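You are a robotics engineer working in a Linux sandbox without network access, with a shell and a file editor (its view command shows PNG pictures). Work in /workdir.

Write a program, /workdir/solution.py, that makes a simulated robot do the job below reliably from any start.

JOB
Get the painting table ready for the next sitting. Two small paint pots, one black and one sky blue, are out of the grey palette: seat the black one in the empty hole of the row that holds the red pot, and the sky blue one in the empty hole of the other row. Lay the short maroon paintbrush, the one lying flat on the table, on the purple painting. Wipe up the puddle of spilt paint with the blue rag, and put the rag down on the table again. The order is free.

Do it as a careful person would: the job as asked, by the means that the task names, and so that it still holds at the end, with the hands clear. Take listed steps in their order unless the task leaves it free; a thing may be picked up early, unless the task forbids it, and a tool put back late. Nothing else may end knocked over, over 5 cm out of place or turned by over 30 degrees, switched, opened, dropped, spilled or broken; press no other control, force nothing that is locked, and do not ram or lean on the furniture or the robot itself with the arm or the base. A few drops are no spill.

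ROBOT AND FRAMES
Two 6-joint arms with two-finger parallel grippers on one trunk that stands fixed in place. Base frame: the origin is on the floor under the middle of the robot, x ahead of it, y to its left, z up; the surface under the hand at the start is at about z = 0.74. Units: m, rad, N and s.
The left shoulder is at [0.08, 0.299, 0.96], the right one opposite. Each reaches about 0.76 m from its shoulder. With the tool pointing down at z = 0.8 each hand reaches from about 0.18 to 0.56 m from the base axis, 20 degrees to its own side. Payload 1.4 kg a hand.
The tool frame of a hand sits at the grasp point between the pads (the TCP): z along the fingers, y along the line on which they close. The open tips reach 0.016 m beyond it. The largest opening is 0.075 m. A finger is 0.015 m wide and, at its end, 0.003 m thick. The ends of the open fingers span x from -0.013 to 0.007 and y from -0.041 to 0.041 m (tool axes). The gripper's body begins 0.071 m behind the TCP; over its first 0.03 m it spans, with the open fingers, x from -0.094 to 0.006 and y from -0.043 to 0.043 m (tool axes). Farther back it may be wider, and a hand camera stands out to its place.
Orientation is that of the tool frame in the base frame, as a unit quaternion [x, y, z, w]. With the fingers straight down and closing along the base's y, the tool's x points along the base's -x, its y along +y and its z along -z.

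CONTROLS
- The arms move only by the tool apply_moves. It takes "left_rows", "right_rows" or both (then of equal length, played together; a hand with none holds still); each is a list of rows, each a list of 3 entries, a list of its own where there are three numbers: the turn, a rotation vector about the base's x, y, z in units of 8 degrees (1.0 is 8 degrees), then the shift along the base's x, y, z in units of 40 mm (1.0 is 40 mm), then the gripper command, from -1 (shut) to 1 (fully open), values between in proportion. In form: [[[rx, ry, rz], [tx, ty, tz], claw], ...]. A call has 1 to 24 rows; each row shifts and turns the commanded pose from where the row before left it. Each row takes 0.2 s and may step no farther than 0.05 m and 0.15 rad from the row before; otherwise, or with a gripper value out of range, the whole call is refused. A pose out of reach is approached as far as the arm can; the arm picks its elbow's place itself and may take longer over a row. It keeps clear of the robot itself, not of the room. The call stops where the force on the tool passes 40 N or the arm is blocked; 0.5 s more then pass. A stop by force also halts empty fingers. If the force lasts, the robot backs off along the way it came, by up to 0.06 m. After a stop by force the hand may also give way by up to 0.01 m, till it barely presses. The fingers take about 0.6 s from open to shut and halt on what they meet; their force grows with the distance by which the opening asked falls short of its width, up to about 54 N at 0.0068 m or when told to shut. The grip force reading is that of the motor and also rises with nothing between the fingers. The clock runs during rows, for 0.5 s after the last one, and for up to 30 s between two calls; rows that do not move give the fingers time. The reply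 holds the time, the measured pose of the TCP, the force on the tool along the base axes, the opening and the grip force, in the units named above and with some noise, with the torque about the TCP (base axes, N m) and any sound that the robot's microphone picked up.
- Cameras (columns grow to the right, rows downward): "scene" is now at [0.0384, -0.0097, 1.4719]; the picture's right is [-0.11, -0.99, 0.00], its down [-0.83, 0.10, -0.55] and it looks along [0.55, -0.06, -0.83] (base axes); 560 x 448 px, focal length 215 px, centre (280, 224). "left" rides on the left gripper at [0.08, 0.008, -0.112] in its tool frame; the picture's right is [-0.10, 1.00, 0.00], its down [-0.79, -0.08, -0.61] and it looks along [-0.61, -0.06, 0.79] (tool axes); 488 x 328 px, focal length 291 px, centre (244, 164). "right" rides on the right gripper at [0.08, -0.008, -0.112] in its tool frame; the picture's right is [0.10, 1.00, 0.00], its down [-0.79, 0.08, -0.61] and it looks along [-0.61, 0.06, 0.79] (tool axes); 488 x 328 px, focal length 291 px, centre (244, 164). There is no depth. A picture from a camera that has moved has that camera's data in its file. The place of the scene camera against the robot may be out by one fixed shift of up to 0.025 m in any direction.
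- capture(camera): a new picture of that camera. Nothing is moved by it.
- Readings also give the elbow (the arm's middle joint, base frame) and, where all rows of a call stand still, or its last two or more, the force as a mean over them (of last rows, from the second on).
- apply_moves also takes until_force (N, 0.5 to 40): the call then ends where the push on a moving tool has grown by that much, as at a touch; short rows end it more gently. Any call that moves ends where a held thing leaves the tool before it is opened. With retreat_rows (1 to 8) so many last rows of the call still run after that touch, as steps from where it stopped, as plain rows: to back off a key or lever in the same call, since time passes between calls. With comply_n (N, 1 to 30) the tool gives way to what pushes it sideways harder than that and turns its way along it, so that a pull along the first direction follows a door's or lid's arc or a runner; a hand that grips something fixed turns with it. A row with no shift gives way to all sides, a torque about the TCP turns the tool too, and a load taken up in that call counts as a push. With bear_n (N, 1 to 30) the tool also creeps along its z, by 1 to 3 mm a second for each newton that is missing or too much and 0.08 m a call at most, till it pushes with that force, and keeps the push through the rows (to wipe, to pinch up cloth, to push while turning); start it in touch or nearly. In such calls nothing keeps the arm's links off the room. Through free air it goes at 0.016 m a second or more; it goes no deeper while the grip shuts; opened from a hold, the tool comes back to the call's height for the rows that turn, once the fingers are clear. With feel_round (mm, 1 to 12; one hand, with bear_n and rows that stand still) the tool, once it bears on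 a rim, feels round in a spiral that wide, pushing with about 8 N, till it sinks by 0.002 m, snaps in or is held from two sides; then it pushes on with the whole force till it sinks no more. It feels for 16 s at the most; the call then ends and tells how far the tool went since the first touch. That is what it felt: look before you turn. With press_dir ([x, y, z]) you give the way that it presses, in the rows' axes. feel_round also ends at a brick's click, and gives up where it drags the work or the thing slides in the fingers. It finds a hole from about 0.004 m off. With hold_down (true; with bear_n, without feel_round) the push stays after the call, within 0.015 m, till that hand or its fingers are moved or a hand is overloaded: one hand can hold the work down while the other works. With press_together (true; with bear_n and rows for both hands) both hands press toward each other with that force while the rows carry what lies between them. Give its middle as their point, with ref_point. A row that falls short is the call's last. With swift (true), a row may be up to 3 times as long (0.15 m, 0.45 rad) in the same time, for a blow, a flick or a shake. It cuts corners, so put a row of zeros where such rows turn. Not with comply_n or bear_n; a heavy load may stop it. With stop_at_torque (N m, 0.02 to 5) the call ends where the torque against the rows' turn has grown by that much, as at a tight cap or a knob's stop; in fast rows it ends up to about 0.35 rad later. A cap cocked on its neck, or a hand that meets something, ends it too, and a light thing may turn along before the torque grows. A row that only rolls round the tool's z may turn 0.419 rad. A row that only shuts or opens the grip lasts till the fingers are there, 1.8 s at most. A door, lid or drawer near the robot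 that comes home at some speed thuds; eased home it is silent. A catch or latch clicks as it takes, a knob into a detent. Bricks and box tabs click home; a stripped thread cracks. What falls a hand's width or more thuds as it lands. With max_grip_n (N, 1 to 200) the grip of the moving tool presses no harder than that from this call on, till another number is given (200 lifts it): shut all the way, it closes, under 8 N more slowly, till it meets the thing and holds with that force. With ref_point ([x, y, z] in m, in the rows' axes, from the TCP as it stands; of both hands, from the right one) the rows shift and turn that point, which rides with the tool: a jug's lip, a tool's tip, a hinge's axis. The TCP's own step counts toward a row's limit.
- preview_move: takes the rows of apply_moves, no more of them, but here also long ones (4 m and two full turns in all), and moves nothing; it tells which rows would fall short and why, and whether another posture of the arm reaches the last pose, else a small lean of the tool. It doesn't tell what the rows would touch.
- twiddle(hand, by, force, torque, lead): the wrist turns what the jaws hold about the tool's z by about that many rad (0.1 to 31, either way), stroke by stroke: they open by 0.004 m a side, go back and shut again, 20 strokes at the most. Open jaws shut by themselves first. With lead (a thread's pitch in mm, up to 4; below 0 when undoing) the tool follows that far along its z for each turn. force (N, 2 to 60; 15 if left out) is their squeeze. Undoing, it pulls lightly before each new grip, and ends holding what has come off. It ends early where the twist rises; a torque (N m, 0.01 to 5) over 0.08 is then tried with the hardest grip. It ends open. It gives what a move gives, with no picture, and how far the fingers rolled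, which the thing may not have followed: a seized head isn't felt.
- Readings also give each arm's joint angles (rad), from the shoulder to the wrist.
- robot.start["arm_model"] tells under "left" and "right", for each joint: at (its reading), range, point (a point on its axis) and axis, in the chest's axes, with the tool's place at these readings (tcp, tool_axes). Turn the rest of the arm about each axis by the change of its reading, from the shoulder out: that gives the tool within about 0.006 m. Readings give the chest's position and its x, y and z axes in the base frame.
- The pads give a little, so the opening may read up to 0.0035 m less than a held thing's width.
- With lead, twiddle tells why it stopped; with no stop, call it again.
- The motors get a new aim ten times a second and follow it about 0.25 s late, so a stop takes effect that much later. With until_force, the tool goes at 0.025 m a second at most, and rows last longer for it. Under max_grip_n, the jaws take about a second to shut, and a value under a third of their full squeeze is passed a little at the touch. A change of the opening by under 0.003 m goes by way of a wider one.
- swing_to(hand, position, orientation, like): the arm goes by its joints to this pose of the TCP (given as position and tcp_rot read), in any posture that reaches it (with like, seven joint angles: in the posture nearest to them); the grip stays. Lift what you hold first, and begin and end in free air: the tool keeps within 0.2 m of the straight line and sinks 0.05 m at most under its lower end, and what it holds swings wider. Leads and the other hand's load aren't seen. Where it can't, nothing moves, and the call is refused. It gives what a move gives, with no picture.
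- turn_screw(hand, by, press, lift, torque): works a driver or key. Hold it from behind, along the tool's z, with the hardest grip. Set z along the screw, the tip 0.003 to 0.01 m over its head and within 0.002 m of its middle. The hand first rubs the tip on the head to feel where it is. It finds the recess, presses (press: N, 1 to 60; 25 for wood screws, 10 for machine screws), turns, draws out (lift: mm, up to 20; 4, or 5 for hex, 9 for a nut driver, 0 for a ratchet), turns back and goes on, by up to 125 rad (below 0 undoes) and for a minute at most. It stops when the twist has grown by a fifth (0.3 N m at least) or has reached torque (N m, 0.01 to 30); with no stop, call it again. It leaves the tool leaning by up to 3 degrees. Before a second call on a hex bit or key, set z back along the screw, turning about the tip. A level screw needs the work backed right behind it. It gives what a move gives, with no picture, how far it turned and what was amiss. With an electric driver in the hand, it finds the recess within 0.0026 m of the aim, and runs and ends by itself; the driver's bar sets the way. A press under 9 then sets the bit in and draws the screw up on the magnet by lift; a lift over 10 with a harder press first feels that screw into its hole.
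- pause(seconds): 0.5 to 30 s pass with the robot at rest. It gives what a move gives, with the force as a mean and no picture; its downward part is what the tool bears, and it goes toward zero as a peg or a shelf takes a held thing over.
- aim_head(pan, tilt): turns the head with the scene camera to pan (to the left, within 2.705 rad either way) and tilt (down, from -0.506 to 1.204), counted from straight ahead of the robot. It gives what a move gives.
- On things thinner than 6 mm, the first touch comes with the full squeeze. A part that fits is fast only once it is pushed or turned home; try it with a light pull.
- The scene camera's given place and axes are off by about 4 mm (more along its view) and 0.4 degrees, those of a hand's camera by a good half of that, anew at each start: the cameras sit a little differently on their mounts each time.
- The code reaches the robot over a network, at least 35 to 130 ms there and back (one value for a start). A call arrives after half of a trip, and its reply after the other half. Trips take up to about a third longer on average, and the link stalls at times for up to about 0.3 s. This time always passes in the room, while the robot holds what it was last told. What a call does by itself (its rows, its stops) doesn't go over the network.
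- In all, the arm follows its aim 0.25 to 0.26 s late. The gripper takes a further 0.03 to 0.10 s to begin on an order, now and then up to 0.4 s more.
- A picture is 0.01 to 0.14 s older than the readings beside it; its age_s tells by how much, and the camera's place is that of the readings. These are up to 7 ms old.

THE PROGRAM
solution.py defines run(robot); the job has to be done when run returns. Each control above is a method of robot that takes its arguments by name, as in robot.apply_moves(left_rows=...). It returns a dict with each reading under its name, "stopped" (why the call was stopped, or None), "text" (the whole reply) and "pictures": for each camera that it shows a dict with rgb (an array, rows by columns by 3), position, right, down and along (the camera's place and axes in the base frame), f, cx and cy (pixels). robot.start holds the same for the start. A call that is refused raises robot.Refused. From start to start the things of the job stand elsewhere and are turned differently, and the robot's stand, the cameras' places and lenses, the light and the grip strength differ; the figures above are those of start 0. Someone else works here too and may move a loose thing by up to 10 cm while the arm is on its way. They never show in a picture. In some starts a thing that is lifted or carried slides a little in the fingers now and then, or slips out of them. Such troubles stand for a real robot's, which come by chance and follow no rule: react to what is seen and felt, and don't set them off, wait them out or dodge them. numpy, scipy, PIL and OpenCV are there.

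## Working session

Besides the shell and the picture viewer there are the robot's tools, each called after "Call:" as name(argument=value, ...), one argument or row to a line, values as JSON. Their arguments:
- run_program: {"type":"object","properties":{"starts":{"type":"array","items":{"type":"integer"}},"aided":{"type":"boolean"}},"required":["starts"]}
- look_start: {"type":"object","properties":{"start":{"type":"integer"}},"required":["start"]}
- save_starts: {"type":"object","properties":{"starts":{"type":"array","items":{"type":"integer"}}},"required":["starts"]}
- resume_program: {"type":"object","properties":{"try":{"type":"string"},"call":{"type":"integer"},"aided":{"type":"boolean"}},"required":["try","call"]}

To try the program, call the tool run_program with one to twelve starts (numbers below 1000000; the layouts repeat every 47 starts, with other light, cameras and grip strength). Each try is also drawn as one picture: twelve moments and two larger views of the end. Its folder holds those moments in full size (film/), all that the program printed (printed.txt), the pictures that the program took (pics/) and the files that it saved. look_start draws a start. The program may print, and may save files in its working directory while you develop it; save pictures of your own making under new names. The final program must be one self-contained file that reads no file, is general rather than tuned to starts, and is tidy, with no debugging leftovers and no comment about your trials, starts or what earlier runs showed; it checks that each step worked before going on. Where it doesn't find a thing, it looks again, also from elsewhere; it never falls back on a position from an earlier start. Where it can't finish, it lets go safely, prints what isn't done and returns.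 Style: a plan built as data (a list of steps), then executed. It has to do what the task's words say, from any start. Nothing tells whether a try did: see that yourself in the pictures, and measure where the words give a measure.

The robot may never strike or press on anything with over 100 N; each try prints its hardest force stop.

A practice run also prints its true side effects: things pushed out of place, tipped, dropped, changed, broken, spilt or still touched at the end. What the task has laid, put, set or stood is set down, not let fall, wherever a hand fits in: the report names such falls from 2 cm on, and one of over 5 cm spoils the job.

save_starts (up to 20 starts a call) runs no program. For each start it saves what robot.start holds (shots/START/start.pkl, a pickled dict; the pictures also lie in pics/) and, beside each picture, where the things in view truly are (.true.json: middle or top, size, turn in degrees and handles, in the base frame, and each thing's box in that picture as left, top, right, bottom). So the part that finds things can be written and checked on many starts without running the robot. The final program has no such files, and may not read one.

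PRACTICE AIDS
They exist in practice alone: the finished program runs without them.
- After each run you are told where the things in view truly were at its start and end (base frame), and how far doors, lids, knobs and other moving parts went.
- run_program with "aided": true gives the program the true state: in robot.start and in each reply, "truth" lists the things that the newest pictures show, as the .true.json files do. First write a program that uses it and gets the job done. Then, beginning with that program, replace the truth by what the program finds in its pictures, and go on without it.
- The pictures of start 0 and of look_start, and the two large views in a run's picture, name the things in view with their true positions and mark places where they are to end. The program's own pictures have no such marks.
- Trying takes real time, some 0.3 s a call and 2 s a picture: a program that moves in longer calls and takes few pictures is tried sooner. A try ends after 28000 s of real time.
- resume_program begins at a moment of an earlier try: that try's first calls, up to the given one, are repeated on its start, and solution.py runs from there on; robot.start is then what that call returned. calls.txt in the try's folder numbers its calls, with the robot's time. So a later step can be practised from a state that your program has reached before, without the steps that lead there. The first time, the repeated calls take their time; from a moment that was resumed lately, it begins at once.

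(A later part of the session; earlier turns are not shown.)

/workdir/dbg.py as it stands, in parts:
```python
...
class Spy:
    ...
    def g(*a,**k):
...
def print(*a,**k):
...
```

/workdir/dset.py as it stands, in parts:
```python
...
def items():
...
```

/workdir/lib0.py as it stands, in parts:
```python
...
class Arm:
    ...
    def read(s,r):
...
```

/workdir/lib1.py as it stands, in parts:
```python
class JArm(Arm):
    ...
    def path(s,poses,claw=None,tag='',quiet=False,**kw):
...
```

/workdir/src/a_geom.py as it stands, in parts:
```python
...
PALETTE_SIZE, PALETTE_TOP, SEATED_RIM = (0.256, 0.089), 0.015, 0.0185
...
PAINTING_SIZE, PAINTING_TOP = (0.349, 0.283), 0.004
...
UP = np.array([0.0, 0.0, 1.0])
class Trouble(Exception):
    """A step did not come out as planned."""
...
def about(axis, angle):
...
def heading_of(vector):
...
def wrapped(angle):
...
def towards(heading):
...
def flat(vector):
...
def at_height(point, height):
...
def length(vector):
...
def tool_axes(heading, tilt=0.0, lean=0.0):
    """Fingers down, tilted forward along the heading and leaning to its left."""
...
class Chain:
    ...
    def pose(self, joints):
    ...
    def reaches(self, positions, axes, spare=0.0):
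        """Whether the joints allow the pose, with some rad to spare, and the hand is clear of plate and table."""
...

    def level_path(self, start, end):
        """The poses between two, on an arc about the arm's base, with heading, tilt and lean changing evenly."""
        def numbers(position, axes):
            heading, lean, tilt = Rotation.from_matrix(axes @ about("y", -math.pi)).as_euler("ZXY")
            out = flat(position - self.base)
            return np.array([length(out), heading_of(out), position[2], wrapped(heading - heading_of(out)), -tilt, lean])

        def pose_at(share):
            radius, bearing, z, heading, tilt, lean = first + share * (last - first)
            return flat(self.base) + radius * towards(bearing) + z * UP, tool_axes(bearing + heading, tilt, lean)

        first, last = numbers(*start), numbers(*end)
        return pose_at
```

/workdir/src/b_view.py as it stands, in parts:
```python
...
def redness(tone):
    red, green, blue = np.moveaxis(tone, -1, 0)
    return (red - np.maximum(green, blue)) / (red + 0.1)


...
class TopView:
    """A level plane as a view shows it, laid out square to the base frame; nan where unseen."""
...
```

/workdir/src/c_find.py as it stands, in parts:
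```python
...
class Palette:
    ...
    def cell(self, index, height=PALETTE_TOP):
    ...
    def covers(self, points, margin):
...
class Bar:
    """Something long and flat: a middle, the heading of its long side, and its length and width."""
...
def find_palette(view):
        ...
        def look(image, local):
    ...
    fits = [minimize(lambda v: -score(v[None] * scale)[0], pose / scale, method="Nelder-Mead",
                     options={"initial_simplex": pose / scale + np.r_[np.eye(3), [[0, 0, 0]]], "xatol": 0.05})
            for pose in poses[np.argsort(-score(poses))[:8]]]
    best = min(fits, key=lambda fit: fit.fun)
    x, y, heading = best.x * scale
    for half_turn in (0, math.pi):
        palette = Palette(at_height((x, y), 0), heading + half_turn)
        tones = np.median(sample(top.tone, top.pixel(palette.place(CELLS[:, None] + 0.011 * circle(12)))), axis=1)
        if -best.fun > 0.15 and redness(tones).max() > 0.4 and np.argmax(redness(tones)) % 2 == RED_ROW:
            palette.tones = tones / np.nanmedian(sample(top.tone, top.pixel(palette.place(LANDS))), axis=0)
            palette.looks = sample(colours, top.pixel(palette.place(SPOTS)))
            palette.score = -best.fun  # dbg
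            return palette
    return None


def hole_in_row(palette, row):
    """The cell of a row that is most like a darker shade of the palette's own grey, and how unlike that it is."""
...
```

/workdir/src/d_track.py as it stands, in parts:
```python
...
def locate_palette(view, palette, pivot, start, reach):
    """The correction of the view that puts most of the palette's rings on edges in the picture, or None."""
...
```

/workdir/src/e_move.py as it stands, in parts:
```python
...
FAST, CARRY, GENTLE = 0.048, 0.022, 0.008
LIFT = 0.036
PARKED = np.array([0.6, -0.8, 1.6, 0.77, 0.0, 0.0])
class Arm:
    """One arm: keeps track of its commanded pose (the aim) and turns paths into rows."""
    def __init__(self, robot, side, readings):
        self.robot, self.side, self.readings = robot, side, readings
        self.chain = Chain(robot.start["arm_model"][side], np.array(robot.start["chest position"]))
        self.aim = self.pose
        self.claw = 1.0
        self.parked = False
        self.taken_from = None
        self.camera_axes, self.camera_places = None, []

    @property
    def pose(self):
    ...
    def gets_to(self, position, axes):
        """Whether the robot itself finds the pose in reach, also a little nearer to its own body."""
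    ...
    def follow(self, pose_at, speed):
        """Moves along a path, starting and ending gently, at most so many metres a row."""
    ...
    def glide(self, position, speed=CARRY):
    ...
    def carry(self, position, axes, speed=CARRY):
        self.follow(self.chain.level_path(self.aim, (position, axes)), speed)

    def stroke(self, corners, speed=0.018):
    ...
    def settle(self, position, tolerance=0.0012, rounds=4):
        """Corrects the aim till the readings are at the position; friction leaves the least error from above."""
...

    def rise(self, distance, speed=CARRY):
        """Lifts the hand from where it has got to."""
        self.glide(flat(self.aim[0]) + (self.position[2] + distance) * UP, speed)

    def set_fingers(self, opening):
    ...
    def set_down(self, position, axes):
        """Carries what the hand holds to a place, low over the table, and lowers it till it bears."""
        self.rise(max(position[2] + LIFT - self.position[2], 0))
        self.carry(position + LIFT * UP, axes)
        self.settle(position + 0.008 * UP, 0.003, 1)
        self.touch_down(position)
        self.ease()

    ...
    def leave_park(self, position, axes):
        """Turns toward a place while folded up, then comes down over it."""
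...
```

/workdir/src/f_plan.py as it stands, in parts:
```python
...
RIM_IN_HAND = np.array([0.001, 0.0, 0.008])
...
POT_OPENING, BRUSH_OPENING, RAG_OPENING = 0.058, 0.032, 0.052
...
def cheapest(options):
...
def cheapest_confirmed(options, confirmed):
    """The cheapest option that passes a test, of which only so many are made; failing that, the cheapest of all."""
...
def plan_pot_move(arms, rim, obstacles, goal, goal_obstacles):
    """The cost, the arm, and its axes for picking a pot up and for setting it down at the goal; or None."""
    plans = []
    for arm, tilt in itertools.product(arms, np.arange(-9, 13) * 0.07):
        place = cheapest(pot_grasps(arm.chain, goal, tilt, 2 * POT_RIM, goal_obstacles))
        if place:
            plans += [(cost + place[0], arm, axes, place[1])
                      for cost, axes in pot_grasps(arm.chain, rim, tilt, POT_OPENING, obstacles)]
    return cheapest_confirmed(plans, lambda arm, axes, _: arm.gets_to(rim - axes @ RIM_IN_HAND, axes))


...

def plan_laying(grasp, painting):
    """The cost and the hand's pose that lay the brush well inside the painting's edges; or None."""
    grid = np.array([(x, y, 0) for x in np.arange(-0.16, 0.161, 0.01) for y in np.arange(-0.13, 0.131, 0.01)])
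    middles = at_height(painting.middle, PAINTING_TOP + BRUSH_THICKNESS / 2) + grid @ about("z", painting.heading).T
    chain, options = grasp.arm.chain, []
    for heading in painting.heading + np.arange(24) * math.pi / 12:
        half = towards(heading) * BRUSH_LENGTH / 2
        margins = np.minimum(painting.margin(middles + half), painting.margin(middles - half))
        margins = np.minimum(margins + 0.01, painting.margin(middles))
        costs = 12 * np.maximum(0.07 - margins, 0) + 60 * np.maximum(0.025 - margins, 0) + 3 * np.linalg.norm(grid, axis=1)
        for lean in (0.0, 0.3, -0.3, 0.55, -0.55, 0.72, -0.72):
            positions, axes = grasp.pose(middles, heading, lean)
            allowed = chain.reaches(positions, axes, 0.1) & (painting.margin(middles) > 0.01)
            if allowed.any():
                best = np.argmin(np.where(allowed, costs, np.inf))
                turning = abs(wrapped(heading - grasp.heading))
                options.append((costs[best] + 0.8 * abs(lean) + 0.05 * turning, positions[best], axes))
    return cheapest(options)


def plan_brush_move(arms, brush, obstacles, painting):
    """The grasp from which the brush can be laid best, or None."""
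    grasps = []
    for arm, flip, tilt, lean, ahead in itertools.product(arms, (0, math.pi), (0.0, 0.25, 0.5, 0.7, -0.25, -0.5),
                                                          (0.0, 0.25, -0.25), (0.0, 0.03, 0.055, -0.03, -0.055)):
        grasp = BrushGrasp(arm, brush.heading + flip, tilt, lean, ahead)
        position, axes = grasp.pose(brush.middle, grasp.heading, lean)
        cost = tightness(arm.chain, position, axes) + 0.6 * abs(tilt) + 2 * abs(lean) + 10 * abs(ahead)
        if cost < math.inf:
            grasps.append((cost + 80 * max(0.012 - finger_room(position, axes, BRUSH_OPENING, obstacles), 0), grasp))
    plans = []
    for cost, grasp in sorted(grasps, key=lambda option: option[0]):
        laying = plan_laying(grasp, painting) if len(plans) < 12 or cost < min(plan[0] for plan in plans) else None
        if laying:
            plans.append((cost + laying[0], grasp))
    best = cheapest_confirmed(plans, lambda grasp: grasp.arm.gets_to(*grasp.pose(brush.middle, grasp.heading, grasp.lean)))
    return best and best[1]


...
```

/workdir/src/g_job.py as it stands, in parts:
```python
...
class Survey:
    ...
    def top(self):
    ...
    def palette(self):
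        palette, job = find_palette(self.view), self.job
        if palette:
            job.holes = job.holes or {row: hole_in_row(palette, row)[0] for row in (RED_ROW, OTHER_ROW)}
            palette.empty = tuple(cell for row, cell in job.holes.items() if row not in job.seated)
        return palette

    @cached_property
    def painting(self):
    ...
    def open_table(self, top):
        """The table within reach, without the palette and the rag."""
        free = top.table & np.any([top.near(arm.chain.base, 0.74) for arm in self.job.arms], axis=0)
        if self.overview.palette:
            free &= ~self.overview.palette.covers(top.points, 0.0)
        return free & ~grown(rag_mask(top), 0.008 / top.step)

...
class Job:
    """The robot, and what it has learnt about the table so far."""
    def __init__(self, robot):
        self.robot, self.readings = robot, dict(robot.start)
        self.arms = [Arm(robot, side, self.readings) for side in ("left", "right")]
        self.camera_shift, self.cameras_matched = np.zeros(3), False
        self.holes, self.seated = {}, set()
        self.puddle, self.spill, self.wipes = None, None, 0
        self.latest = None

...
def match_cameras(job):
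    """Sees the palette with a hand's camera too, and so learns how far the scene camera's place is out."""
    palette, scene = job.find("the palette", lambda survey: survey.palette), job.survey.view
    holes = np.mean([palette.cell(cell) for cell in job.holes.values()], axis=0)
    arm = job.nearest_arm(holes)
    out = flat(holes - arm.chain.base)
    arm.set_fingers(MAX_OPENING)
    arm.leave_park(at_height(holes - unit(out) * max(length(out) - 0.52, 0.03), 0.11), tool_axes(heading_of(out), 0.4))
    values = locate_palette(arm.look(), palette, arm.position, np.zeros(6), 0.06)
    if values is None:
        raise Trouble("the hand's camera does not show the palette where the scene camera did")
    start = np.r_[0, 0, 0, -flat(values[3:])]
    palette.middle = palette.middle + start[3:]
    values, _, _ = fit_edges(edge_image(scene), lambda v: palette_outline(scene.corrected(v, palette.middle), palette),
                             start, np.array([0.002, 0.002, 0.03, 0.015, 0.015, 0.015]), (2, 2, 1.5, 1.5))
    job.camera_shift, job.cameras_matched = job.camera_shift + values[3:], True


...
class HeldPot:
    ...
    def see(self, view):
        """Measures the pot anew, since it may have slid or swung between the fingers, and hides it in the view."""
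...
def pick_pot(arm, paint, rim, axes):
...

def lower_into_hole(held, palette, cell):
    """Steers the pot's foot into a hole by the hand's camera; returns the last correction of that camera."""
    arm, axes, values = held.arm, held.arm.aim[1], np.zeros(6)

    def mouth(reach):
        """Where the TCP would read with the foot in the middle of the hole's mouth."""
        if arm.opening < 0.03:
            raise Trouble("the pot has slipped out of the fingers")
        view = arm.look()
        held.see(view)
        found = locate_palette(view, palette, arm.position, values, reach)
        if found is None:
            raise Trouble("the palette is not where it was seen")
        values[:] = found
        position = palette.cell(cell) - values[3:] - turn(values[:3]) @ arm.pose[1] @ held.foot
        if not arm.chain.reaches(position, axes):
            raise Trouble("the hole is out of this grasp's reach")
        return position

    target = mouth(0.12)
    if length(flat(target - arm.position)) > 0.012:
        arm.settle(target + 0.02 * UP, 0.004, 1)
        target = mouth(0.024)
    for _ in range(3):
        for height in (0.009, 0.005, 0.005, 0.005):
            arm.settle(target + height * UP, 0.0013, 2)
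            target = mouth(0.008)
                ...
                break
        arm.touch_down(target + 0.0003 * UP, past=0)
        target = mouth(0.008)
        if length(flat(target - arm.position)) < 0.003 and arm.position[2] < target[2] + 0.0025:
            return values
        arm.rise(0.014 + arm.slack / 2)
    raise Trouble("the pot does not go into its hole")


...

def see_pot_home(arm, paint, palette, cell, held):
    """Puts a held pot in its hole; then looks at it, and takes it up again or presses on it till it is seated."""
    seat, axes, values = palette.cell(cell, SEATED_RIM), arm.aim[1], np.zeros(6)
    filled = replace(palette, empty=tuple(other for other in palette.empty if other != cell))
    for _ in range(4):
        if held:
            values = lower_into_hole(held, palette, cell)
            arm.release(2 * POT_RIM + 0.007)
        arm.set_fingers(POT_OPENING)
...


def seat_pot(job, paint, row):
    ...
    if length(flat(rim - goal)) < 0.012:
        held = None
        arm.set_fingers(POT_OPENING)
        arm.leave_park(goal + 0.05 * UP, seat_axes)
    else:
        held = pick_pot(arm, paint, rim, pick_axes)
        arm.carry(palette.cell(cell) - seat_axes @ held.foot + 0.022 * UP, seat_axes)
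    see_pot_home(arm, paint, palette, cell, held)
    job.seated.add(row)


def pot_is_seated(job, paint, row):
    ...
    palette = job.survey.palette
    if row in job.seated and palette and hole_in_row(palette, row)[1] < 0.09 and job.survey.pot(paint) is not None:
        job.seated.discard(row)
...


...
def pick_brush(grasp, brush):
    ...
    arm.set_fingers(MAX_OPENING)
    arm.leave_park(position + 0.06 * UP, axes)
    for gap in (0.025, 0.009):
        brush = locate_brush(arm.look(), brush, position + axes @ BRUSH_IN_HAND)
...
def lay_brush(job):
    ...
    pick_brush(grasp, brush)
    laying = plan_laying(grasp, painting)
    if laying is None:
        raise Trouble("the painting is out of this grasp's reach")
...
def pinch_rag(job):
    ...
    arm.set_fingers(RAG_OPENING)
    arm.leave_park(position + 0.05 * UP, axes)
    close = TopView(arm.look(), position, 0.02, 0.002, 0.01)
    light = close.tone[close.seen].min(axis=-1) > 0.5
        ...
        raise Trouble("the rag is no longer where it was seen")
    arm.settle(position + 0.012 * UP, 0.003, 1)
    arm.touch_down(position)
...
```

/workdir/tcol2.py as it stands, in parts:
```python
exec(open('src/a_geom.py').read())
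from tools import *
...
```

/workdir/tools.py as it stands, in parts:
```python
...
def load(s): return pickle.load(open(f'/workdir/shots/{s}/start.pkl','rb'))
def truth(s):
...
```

View /workdir/tmp/a.png

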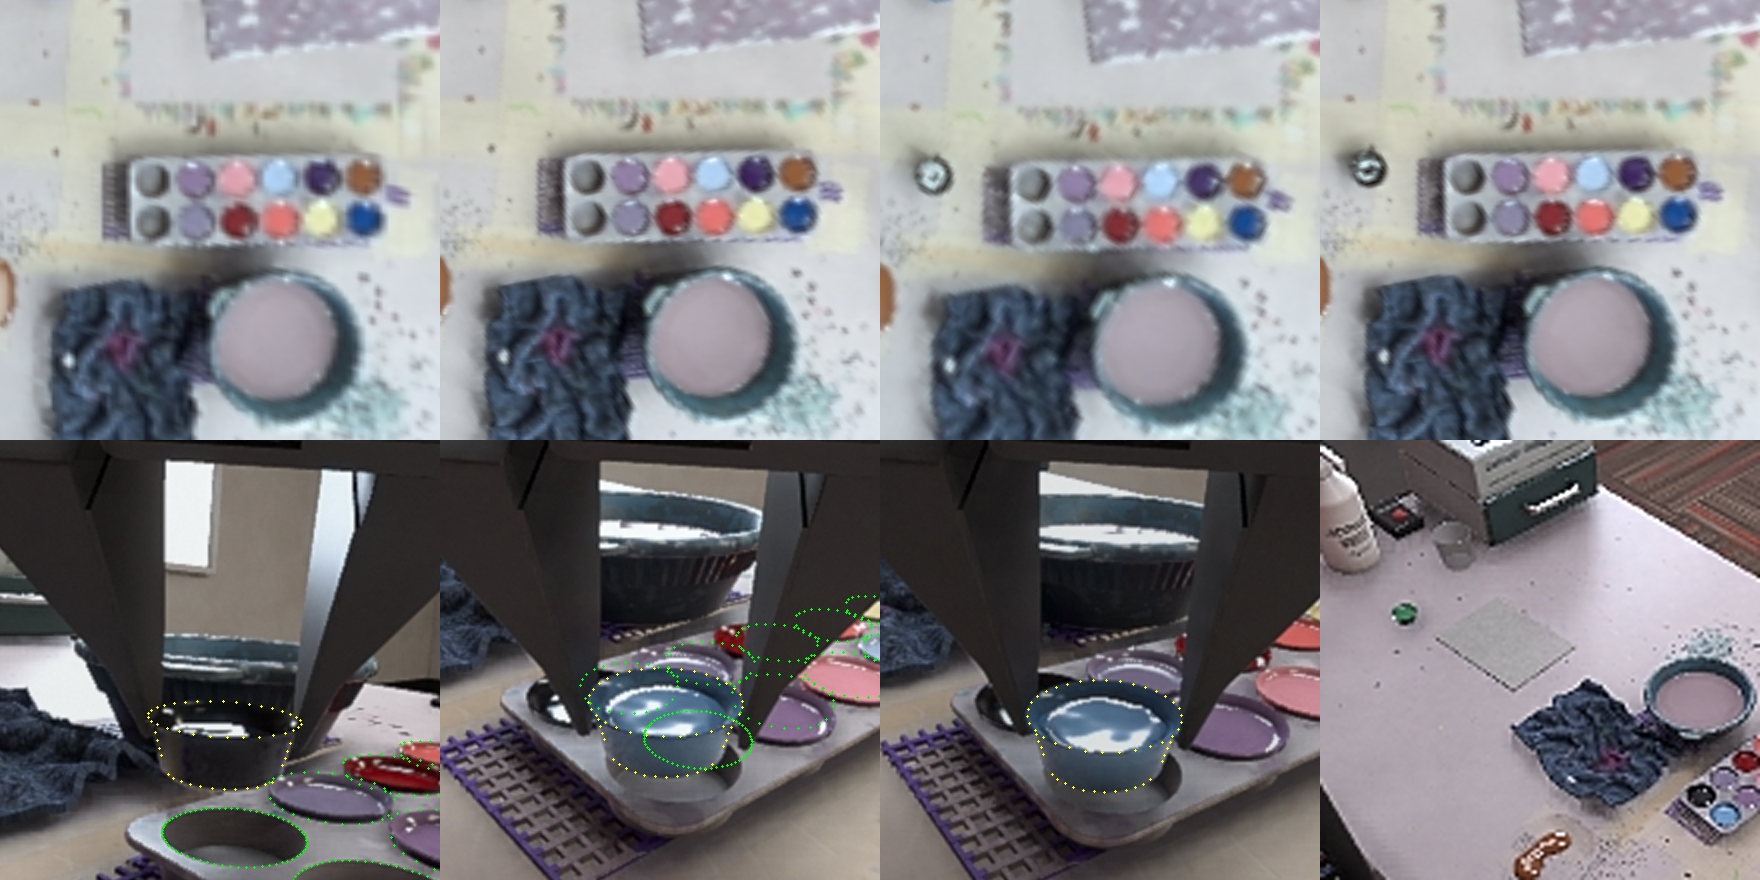

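```bash
cd /workdir && cp -r src src_old3 && python - <<'E'
def sub(p,*pairs):
    s=open(p).read()
    for a,b in pairs:
        assert s.count(a)==1,(p,a,s.count(a))
        s=s.replace(a,b)
    open(p,'w').write(s)
def between(p,a,b=None):
    s=open(p).read(); return s[s.index(a):s.index(b) if b else None]
sub('src/b_view.py',("return (red - np.maximum(green, blue)) / (red + 0.1)","return (red - np.maximum(green, blue) - 0.7 * abs(green - blue)) / (red + 0.1)"))
sub('src/c_find.py',("redness(tones).max() > 0.4","redness(tones).max() > 0.22"))
sub('src/a_geom.py',(between('src/a_geom.py','    def level_path('),'''    def level_path(self, start, end, haste=1.0):
        """The poses between two, on an arc about the arm's base.

        The hand turns so many times as fast as it travels: at the start, or at the end where that is below zero.
        """
        def numbers(position, axes):
            heading, lean, tilt = Rotation.from_matrix(axes @ about("y", -math.pi)).as_euler("ZXY")
            out = flat(position - self.base)
            return np.array([length(out), heading_of(out), position[2], wrapped(heading - heading_of(out)), -tilt, lean])

        def pose_at(share):
            turned = min(haste * share, 1) if haste > 0 else max(1 + haste * (1 - share), 0)
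            radius, bearing, z, heading, tilt, lean = first + np.repeat([share, turned], 3) * (last - first)
            return flat(self.base) + radius * towards(bearing) + z * UP, tool_axes(bearing + heading, tilt, lean)

        first, last = numbers(*start), numbers(*end)
        return pose_at

    def open_path(self, start, end):
        """A level path that is in reach all the way, or None."""
        paths = (self.level_path(start, end, haste) for haste in (1, 1.7, -1.7, 3, -3))
        return next((path for path in paths if all(self.reaches(*path(share), 0.03) for share in np.arange(1, 14) / 14)), None)
'''))
sub('src/e_move.py',
("        self.follow(self.chain.level_path(self.aim, (position, axes)), speed)\n",
 "        ends = self.aim, (position, axes)\n        self.follow(self.chain.open_path(*ends) or self.chain.level_path(*ends), speed)\n"),
("LIFT = 0.036","LIFT = 0.033"),
('''        self.glide(flat(self.aim[0]) + (self.position[2] + distance) * UP, speed)
''','''        height = self.position[2] + distance
        self.glide(flat(self.aim[0]) + height * UP)
        if self.position[2] < height - 0.005:
            self.glide(self.aim[0] + (height - self.position[2]) * UP)
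'''),("def rise(self, distance, speed=CARRY):","def rise(self, distance):"),
('''                self.aim = self.pose
                raise''','''                self.aim = self.pose
                if "left the tool" in (self.readings["stopped"] or ""):
                    self.taken_from = None
                raise'''),
("        self.carry(position + LIFT * UP, axes)\n","        self.carry(position + (LIFT + 0.3 * self.slack) * UP, axes)\n"),
("        self.camera_axes, self.camera_places = None, []\n","        self.camera_axes, self.camera_places = None, []\n        self.misread = np.zeros(3)\n"))
sub('src/f_plan.py',
('''    return cheapest_confirmed(plans, lambda arm, axes, _: arm.gets_to(rim - axes @ RIM_IN_HAND, axes))
''','''
    def confirmed(arm, axes, goal_axes):
        start, end = ((point - hand @ RIM_IN_HAND + LIFT * UP, hand) for point, hand in ((rim, axes), (goal, goal_axes)))
        return arm.chain.open_path(start, end) and arm.gets_to(rim - axes @ RIM_IN_HAND, axes)

    return cheapest_confirmed(plans, confirmed)
'''),
('''def plan_laying(grasp, painting):
    """The cost and the hand's pose that lay the brush well inside the painting's edges; or None."""''','''def plan_laying(grasp, painting, start):
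    """The cost and the hand's pose, reached from a start, that lay the brush well inside the painting's edges; or None."""'''),
('''positions[best], axes))
    return cheapest(options)
''','''positions[best], axes))
    ranked = sorted(options, key=lambda option: option[0])[:12]
    return next((option for option in ranked if chain.open_path(start, (option[1] + LIFT * UP, option[2]))), None)
'''),
('''        laying = plan_laying(grasp, painting) if len(plans) < 12 or cost < min(plan[0] for plan in plans) else None
        if laying:
''','''        if len(plans) >= 12 and cost >= cheapest(plans)[0]:
            break
        position, axes = grasp.pose(brush.middle, grasp.heading, grasp.lean)
        if laying := plan_laying(grasp, painting, (position + LIFT * UP, axes)):
'''))
sub('src/g_job.py',
("    laying = plan_laying(grasp, painting)\n","    laying = plan_laying(grasp, painting, grasp.arm.aim)\n"),
(between('src/g_job.py','    close = TopView(arm.look(), position, 0.02','    arm.settle(position + 0.012 * UP'),''),
("arm.leave_park(position + 0.05 * UP, axes)\n    arm.settle(position + 0.012 * UP, 0.003, 1)","arm.leave_park(position + 0.06 * UP, axes)\n    arm.settle(position + 0.02 * UP, 0.003, 1)"),
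("hole_in_row(palette, row)[1] < 0.09","hole_in_row(palette, row)[1] < 0.04"),
('''            palette.empty = tuple(cell for row, cell in job.holes.items() if row not in job.seated)
        return palette
''','''            palette.empty = tuple(cell for row, cell in job.holes.items() if row not in job.seated)
            job.last_palette = palette
        return palette
'''),
('''        if self.overview.palette:
            free &= ~self.overview.palette.covers(top.points, 0.0)
''','''        if palette := self.overview.palette or self.job.last_palette:
            free &= ~palette.covers(top.points, 0.0)
'''),
("        self.holes, self.seated = {}, set()\n","        self.last_palette, self.holes, self.seated = None, {}, set()\n"),
("    start = np.r_[0, 0, 0, -flat(values[3:])]\n","    arm.misread = values[:3]\n    start = np.r_[0, 0, 0, -flat(values[3:])]\n"),
('''def lower_into_hole(held, palette, cell):
    """Steers the pot's foot into a hole by the hand's camera; returns the last correction of that camera."""
    arm, axes, values = held.arm, held.arm.aim[1], np.zeros(6)

    def mouth(reach):
        """Where the TCP would read with the foot in the middle of the hole's mouth."""
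        if arm.opening < 0.03:
            raise Trouble("the pot has slipped out of the fingers")
        view = arm.look()
        held.see(view)
        found = locate_palette(view, palette, arm.position, values, reach)
        if found is None:
            raise Trouble("the palette is not where it was seen")
        values[:] = found
''','''def lower_into_hole(held, palette, cell, values):
    """Steers the pot's foot into a hole by the hand's camera, whose correction it keeps up to date in values."""
    arm, axes = held.arm, held.arm.aim[1]

    def mouth(reach):
        """Where the TCP would read with the foot in the middle of the hole's mouth."""
        for again in (False, True):
            if again:
                arm.rise(0.012)
            if arm.opening < 0.03:
                raise Trouble("the pot has slipped out of the fingers")
            view = arm.look()
            held.see(view)
            found = locate_palette(view, palette, arm.position, values, max(reach, 0.024 * again))
            if found is not None:
                break
        else:
            raise Trouble("the palette is not where it was seen")
        values[:], arm.misread = found, found[:3]
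'''),
('''and arm.position[2] < target[2] + 0.0025:
            return values
''','''and arm.position[2] < target[2] + 0.0025:
            return
'''),
('''def see_pot_home(arm, paint, palette, cell, held):''','''def see_pot_home(arm, paint, palette, cell, held, sag):'''),
("    seat, axes, values = palette.cell(cell, SEATED_RIM), arm.aim[1], np.zeros(6)\n","    seat, axes, values = palette.cell(cell, SEATED_RIM), arm.aim[1], np.r_[arm.misread, -sag * UP]\n"),
("            values = lower_into_hole(held, palette, cell)\n","            lower_into_hole(held, palette, cell, values)\n"),
('''        held = None
        arm.set_fingers(POT_OPENING)
        arm.leave_park(goal + 0.05 * UP, seat_axes)
    else:
        held = pick_pot(arm, paint, rim, pick_axes)
        arm.carry(palette.cell(cell) - seat_axes @ held.foot + 0.022 * UP, seat_axes)
    see_pot_home(arm, paint, palette, cell, held)
''','''        held, sag = None, 0.0
        arm.set_fingers(POT_OPENING)
        arm.leave_park(goal + 0.05 * UP, seat_axes)
    else:
        held = pick_pot(arm, paint, rim, pick_axes)
        sag = np.clip((arm.taken_from[0] + pick_axes @ held.rim - rim)[2], -0.008, 0.02)
        arm.carry(palette.cell(cell) - seat_axes @ held.foot + (0.022 + sag + 0.4 * arm.slack) * UP, seat_axes)
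    see_pot_home(arm, paint, palette, cell, held, sag)
'''))
E
sed -i "/wrap_fn('pinch_rag'/d" dbg.py; grep -n "rise(" src/*.py | cut -c1-120; ./mk.sh dbg.py
cat > tplan2.py <<'E'
for f in 'a_geom b_view c_find d_hide d_track e_move f_plan g_job'.split(): exec(open(f'src/{f}.py').read())
from tools import *
import types,time,sys
def eul(R): h,l,t=Rotation.from_matrix(R@about('y',-math.pi)).as_euler('ZXY'); return 'h%.1f t%.2f l%.1f'%(h,-t,l)
Arm.gets_to=lambda *a:True
for l in range(47):
    s=load(l); T=truth(l); job=Job(types.SimpleNamespace(start=s)); b=T['short maroon paintbrush']; c=T['painted canvas panel']
    turnof=lambda t:math.radians(t.get('turn',t.get('turn_deg',t.get('yaw_deg',0))))
    if l==0: print(b,c)
    brush=Bar(np.array(b['centre']),turnof(b),(0.2,.009)); pa=Bar(at_height(c['centre'],.004),turnof(c)+math.pi/2,PAINTING_SIZE)
    t0=time.time(); g=plan_brush_move(job.arms,brush,np.zeros((0,3)),pa)
    if g is None: print(l,'NONE'); continue
    p,R=g.pose(brush.middle,g.heading,g.lean); lay=plan_laying(g,pa,(p+LIFT*UP,R)); ch=g.arm.chain
    lin=ch.level_path((p+LIFT*UP,R),(lay[1]+LIFT*UP,lay[2])); ok=all(ch.reaches(*lin(x),.03) for x in np.arange(1,14)/14)
    if not ok or lay[0]>.6 or time.time()-t0>8: print(l,g.arm.side,g.tilt,g.lean,g.ahead,'%.2f'%lay[0],eul(lay[2]),'linear',ok,'%.1fs'%(time.time()-t0))
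E
python tplan2.py
```

```text
src/e_move.py:139:    def rise(self, distance):
src/e_move.py:165:        self.rise(0.03)
src/e_move.py:169:        self.rise(max(position[2] + LIFT - self.position[2], 0))
src/g_job.py:208:    arm.rise(LIFT)
src/g_job.py:227:                arm.rise(0.012)
src/g_job.py:257:        arm.rise(0.014 + arm.slack / 2)
src/g_job.py:268:    arm.rise(0.02)
src/g_job.py:370:    arm.rise(LIFT)
src/g_job.py:444:    arm.rise(LIFT)
{'name': 'short maroon paintbrush', 'centre': [0.325, 0.19, 0.744], 'size': [0.2, 0.009, 0.009], 'yaw': 154.0, 'tilt': 1, 'foot_top_z': [0.738, 0.751], 'box': [201, 254, 230, 306]} {'name': 'painted canvas panel', 'centre': [0.656, 0.0, 0.742], 'size': [0.283, 0.349, 0.004], 'yaw': 21.0, 'tilt': 0, 'foot_top_z': [0.74, 0.744], 'box': [222, 169, 297, 228]}
1 left -0.25 0.0 0.0 0.61 h1.6 t-0.25 l-0.6 linear True 5.9s
8 left 0.0 0.0 0.0 0.66 h1.3 t0.00 l-0.6 linear True 8.5s
10 left 0.5 0.0 0.0 0.60 h-1.3 t0.50 l0.6 linear True 10.3s
18 right -0.5 0.0 0.0 0.05 h1.0 t-0.50 l0.0 linear False 4.4s
19 left 0.0 0.0 0.0 0.70 h1.6 t-0.00 l-0.6 linear True 5.1s
21 right -0.5 0.0 0.0 0.08 h1.6 t-0.50 l0.0 linear False 5.2s
23 left 0.0 0.0 0.0 0.66 h1.3 t0.00 l-0.6 linear True 6.5s
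31 left 0.25 0.0 0.0 0.73 h-1.6 t0.25 l0.6 linear False 18.5s
44 left -0.25 0.0 -0.03 0.64 h1.6 t-0.25 l-0.6 linear True 6.3s
```

```bash
cd /workdir && ls && cat mk.sh && wc -l src/*.py solution.py && (timeout 500 python tpal3.py 2>&1 | tail -15)
```

```text
__pycache__
dbg.py
dset.py
e1.py
e2.py
e3.py
e4.py
e5.py
e6.py
endv.py
kin.py
lib0.py
lib1.py
mk.sh
only.py
ov.py
pics
resume.py
runs
shots
solution.py
src
src_old1
src_old2
src_old3
start0
t.py
tcol.py
tcol2.py
tfing.py
theld.py
theld2.py
thole.py
tmount.py
tmp
tools.py
tpal.py
tpal2.py
tpal3.py
tpal4.py
tplan.py
tplan2.py
tpot.py
tpot2.py
tpot3.py
trace.txt
trag.py
tscene.py
tshape.py
tsmear.py
#!/bin/sh
cd /workdir
if [ $# = 0 ]; then cat src/*.py | grep -v '# dbg$' > solution.py; else cat src/*.py "$@" > solution.py; fi
python -m py_compile solution.py
   174 src/a_geom.py
   223 src/b_view.py
   269 src/c_find.py
    48 src/d_hide.py
    87 src/d_track.py
   197 src/e_move.py
   166 src/f_plan.py
   457 src/g_job.py
    55 src/z_run.py
  1754 solution.py
  3430 total
018_start113 | 0.000 margins 0.000 0.000 red 5 holes [0, 1] 0.00 0.00 1.8s | 0.000 margins 0.000 0.000 red 5 holes [2, 1] 0.16 0.02 1.6s [0.22, 0.14]
018_start145 | 0.000 margins 0.000 0.000 red 5 holes [0, 1] 0.00 0.01 1.9s | 0.000 margins 0.000 0.000 red 5 holes [2, 1] 0.18 0.11 1.6s [0.28, 0.17]
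018_start189 | 0.000 margins 0.000 0.000 red 5 holes [0, 1] 0.01 0.00 1.9s | 0.000 margins 0.000 0.000 red 5 holes [2, 1] 0.19 0.08 1.8s [0.24, 0.17]
019_start101 | 0.000 margins 0.000 0.000 red 5 holes [0, 1] 0.00 0.00 1.3s | 0.000 margins 0.000 0.000 red 5 holes [2, 1] 0.18 0.11 1.2s [0.2, 0.15]
019_start103 | 0.000 margins 0.000 0.000 red 5 holes [0, 1] 0.00 0.00 1.2s | 0.000 margins 0.000 0.000 red 5 holes [0, 1] 0.00 0.05 2.1s [0.16, 0.14]
019_start104 | 0.000 margins 0.000 0.000 red 5 holes [0, 1] 0.01 0.00 2.0s | 0.000 margins 0.000 0.000 red 5 holes [2, 1] 0.18 0.08 1.6s [0.27, 0.18]
019_start108 | 0.000 margins 0.000 0.000 red 5 holes [0, 1] 0.00 0.00 1.7s | 0.000 margins 0.000 0.000 red 5 holes [2, 1] 0.16 0.05 1.9s [0.27, 0.15]
019_start123 | 0.000 margins 0.000 0.000 red 5 holes [0, 1] 0.01 0.01 1.4s | 0.000 margins 0.000 0.000 red 5 holes [8, 1] 0.19 0.03 1.3s [0.2, 0.17]
019_start131 | 0.000 margins 0.000 0.000 red 5 holes [0, 1] 0.00 0.00 1.9s | 0.000 margins 0.000 0.000 red 5 holes [8, 1] 0.19 0.07 2.0s [0.19, 0.17]
019_start135 | 0.000 margins 0.000 0.000 red 5 holes [0, 1] 0.00 0.00 1.7s | 0.000 margins 0.000 0.000 red 5 holes [2, 1] 0.19 0.15 1.5s [0.29, 0.17]
019_start136 | 0.000 margins 0.000 0.000 red 5 holes [0, 1] 0.00 0.00 1.2s | 0.000 margins 0.000 0.000 red 5 holes [2, 1] 0.18 0.09 1.3s [0.25, 0.15]
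019_start137 | 0.000 margins 0.000 0.000 red 5 holes [0, 1] 0.00 0.01 1.5s | 0.000 margins 0.000 0.000 red 5 holes [2, 1] 0.15 0.12 1.8s [0.22, 0.14]
019_start138 | 0.000 margins 0.000 0.000 red 5 holes [0, 1] 0.02 0.02 1.6s | 0.000 margins 0.000 0.000 red 5 holes [2, 1] 0.16 0.11 1.6s [0.24, 0.15]
019_start139 | 0.000 margins 0.000 0.000 red 5 holes [0, 1] 0.00 0.00 1.1s | 0.000 margins 0.000 0.000 red 5 holes [2, 1] 0.17 0.03 1.2s [0.2, 0.15]
019_start141 | 0.000 margins 0.000 0.000 red 5 holes [0, 1] 0.01 0.03 1.5s | 0.000 margins 0.000 0.000 red 5 holes [2, 3] 0.19 0.16 1.6s [0.24, 0.16]
```

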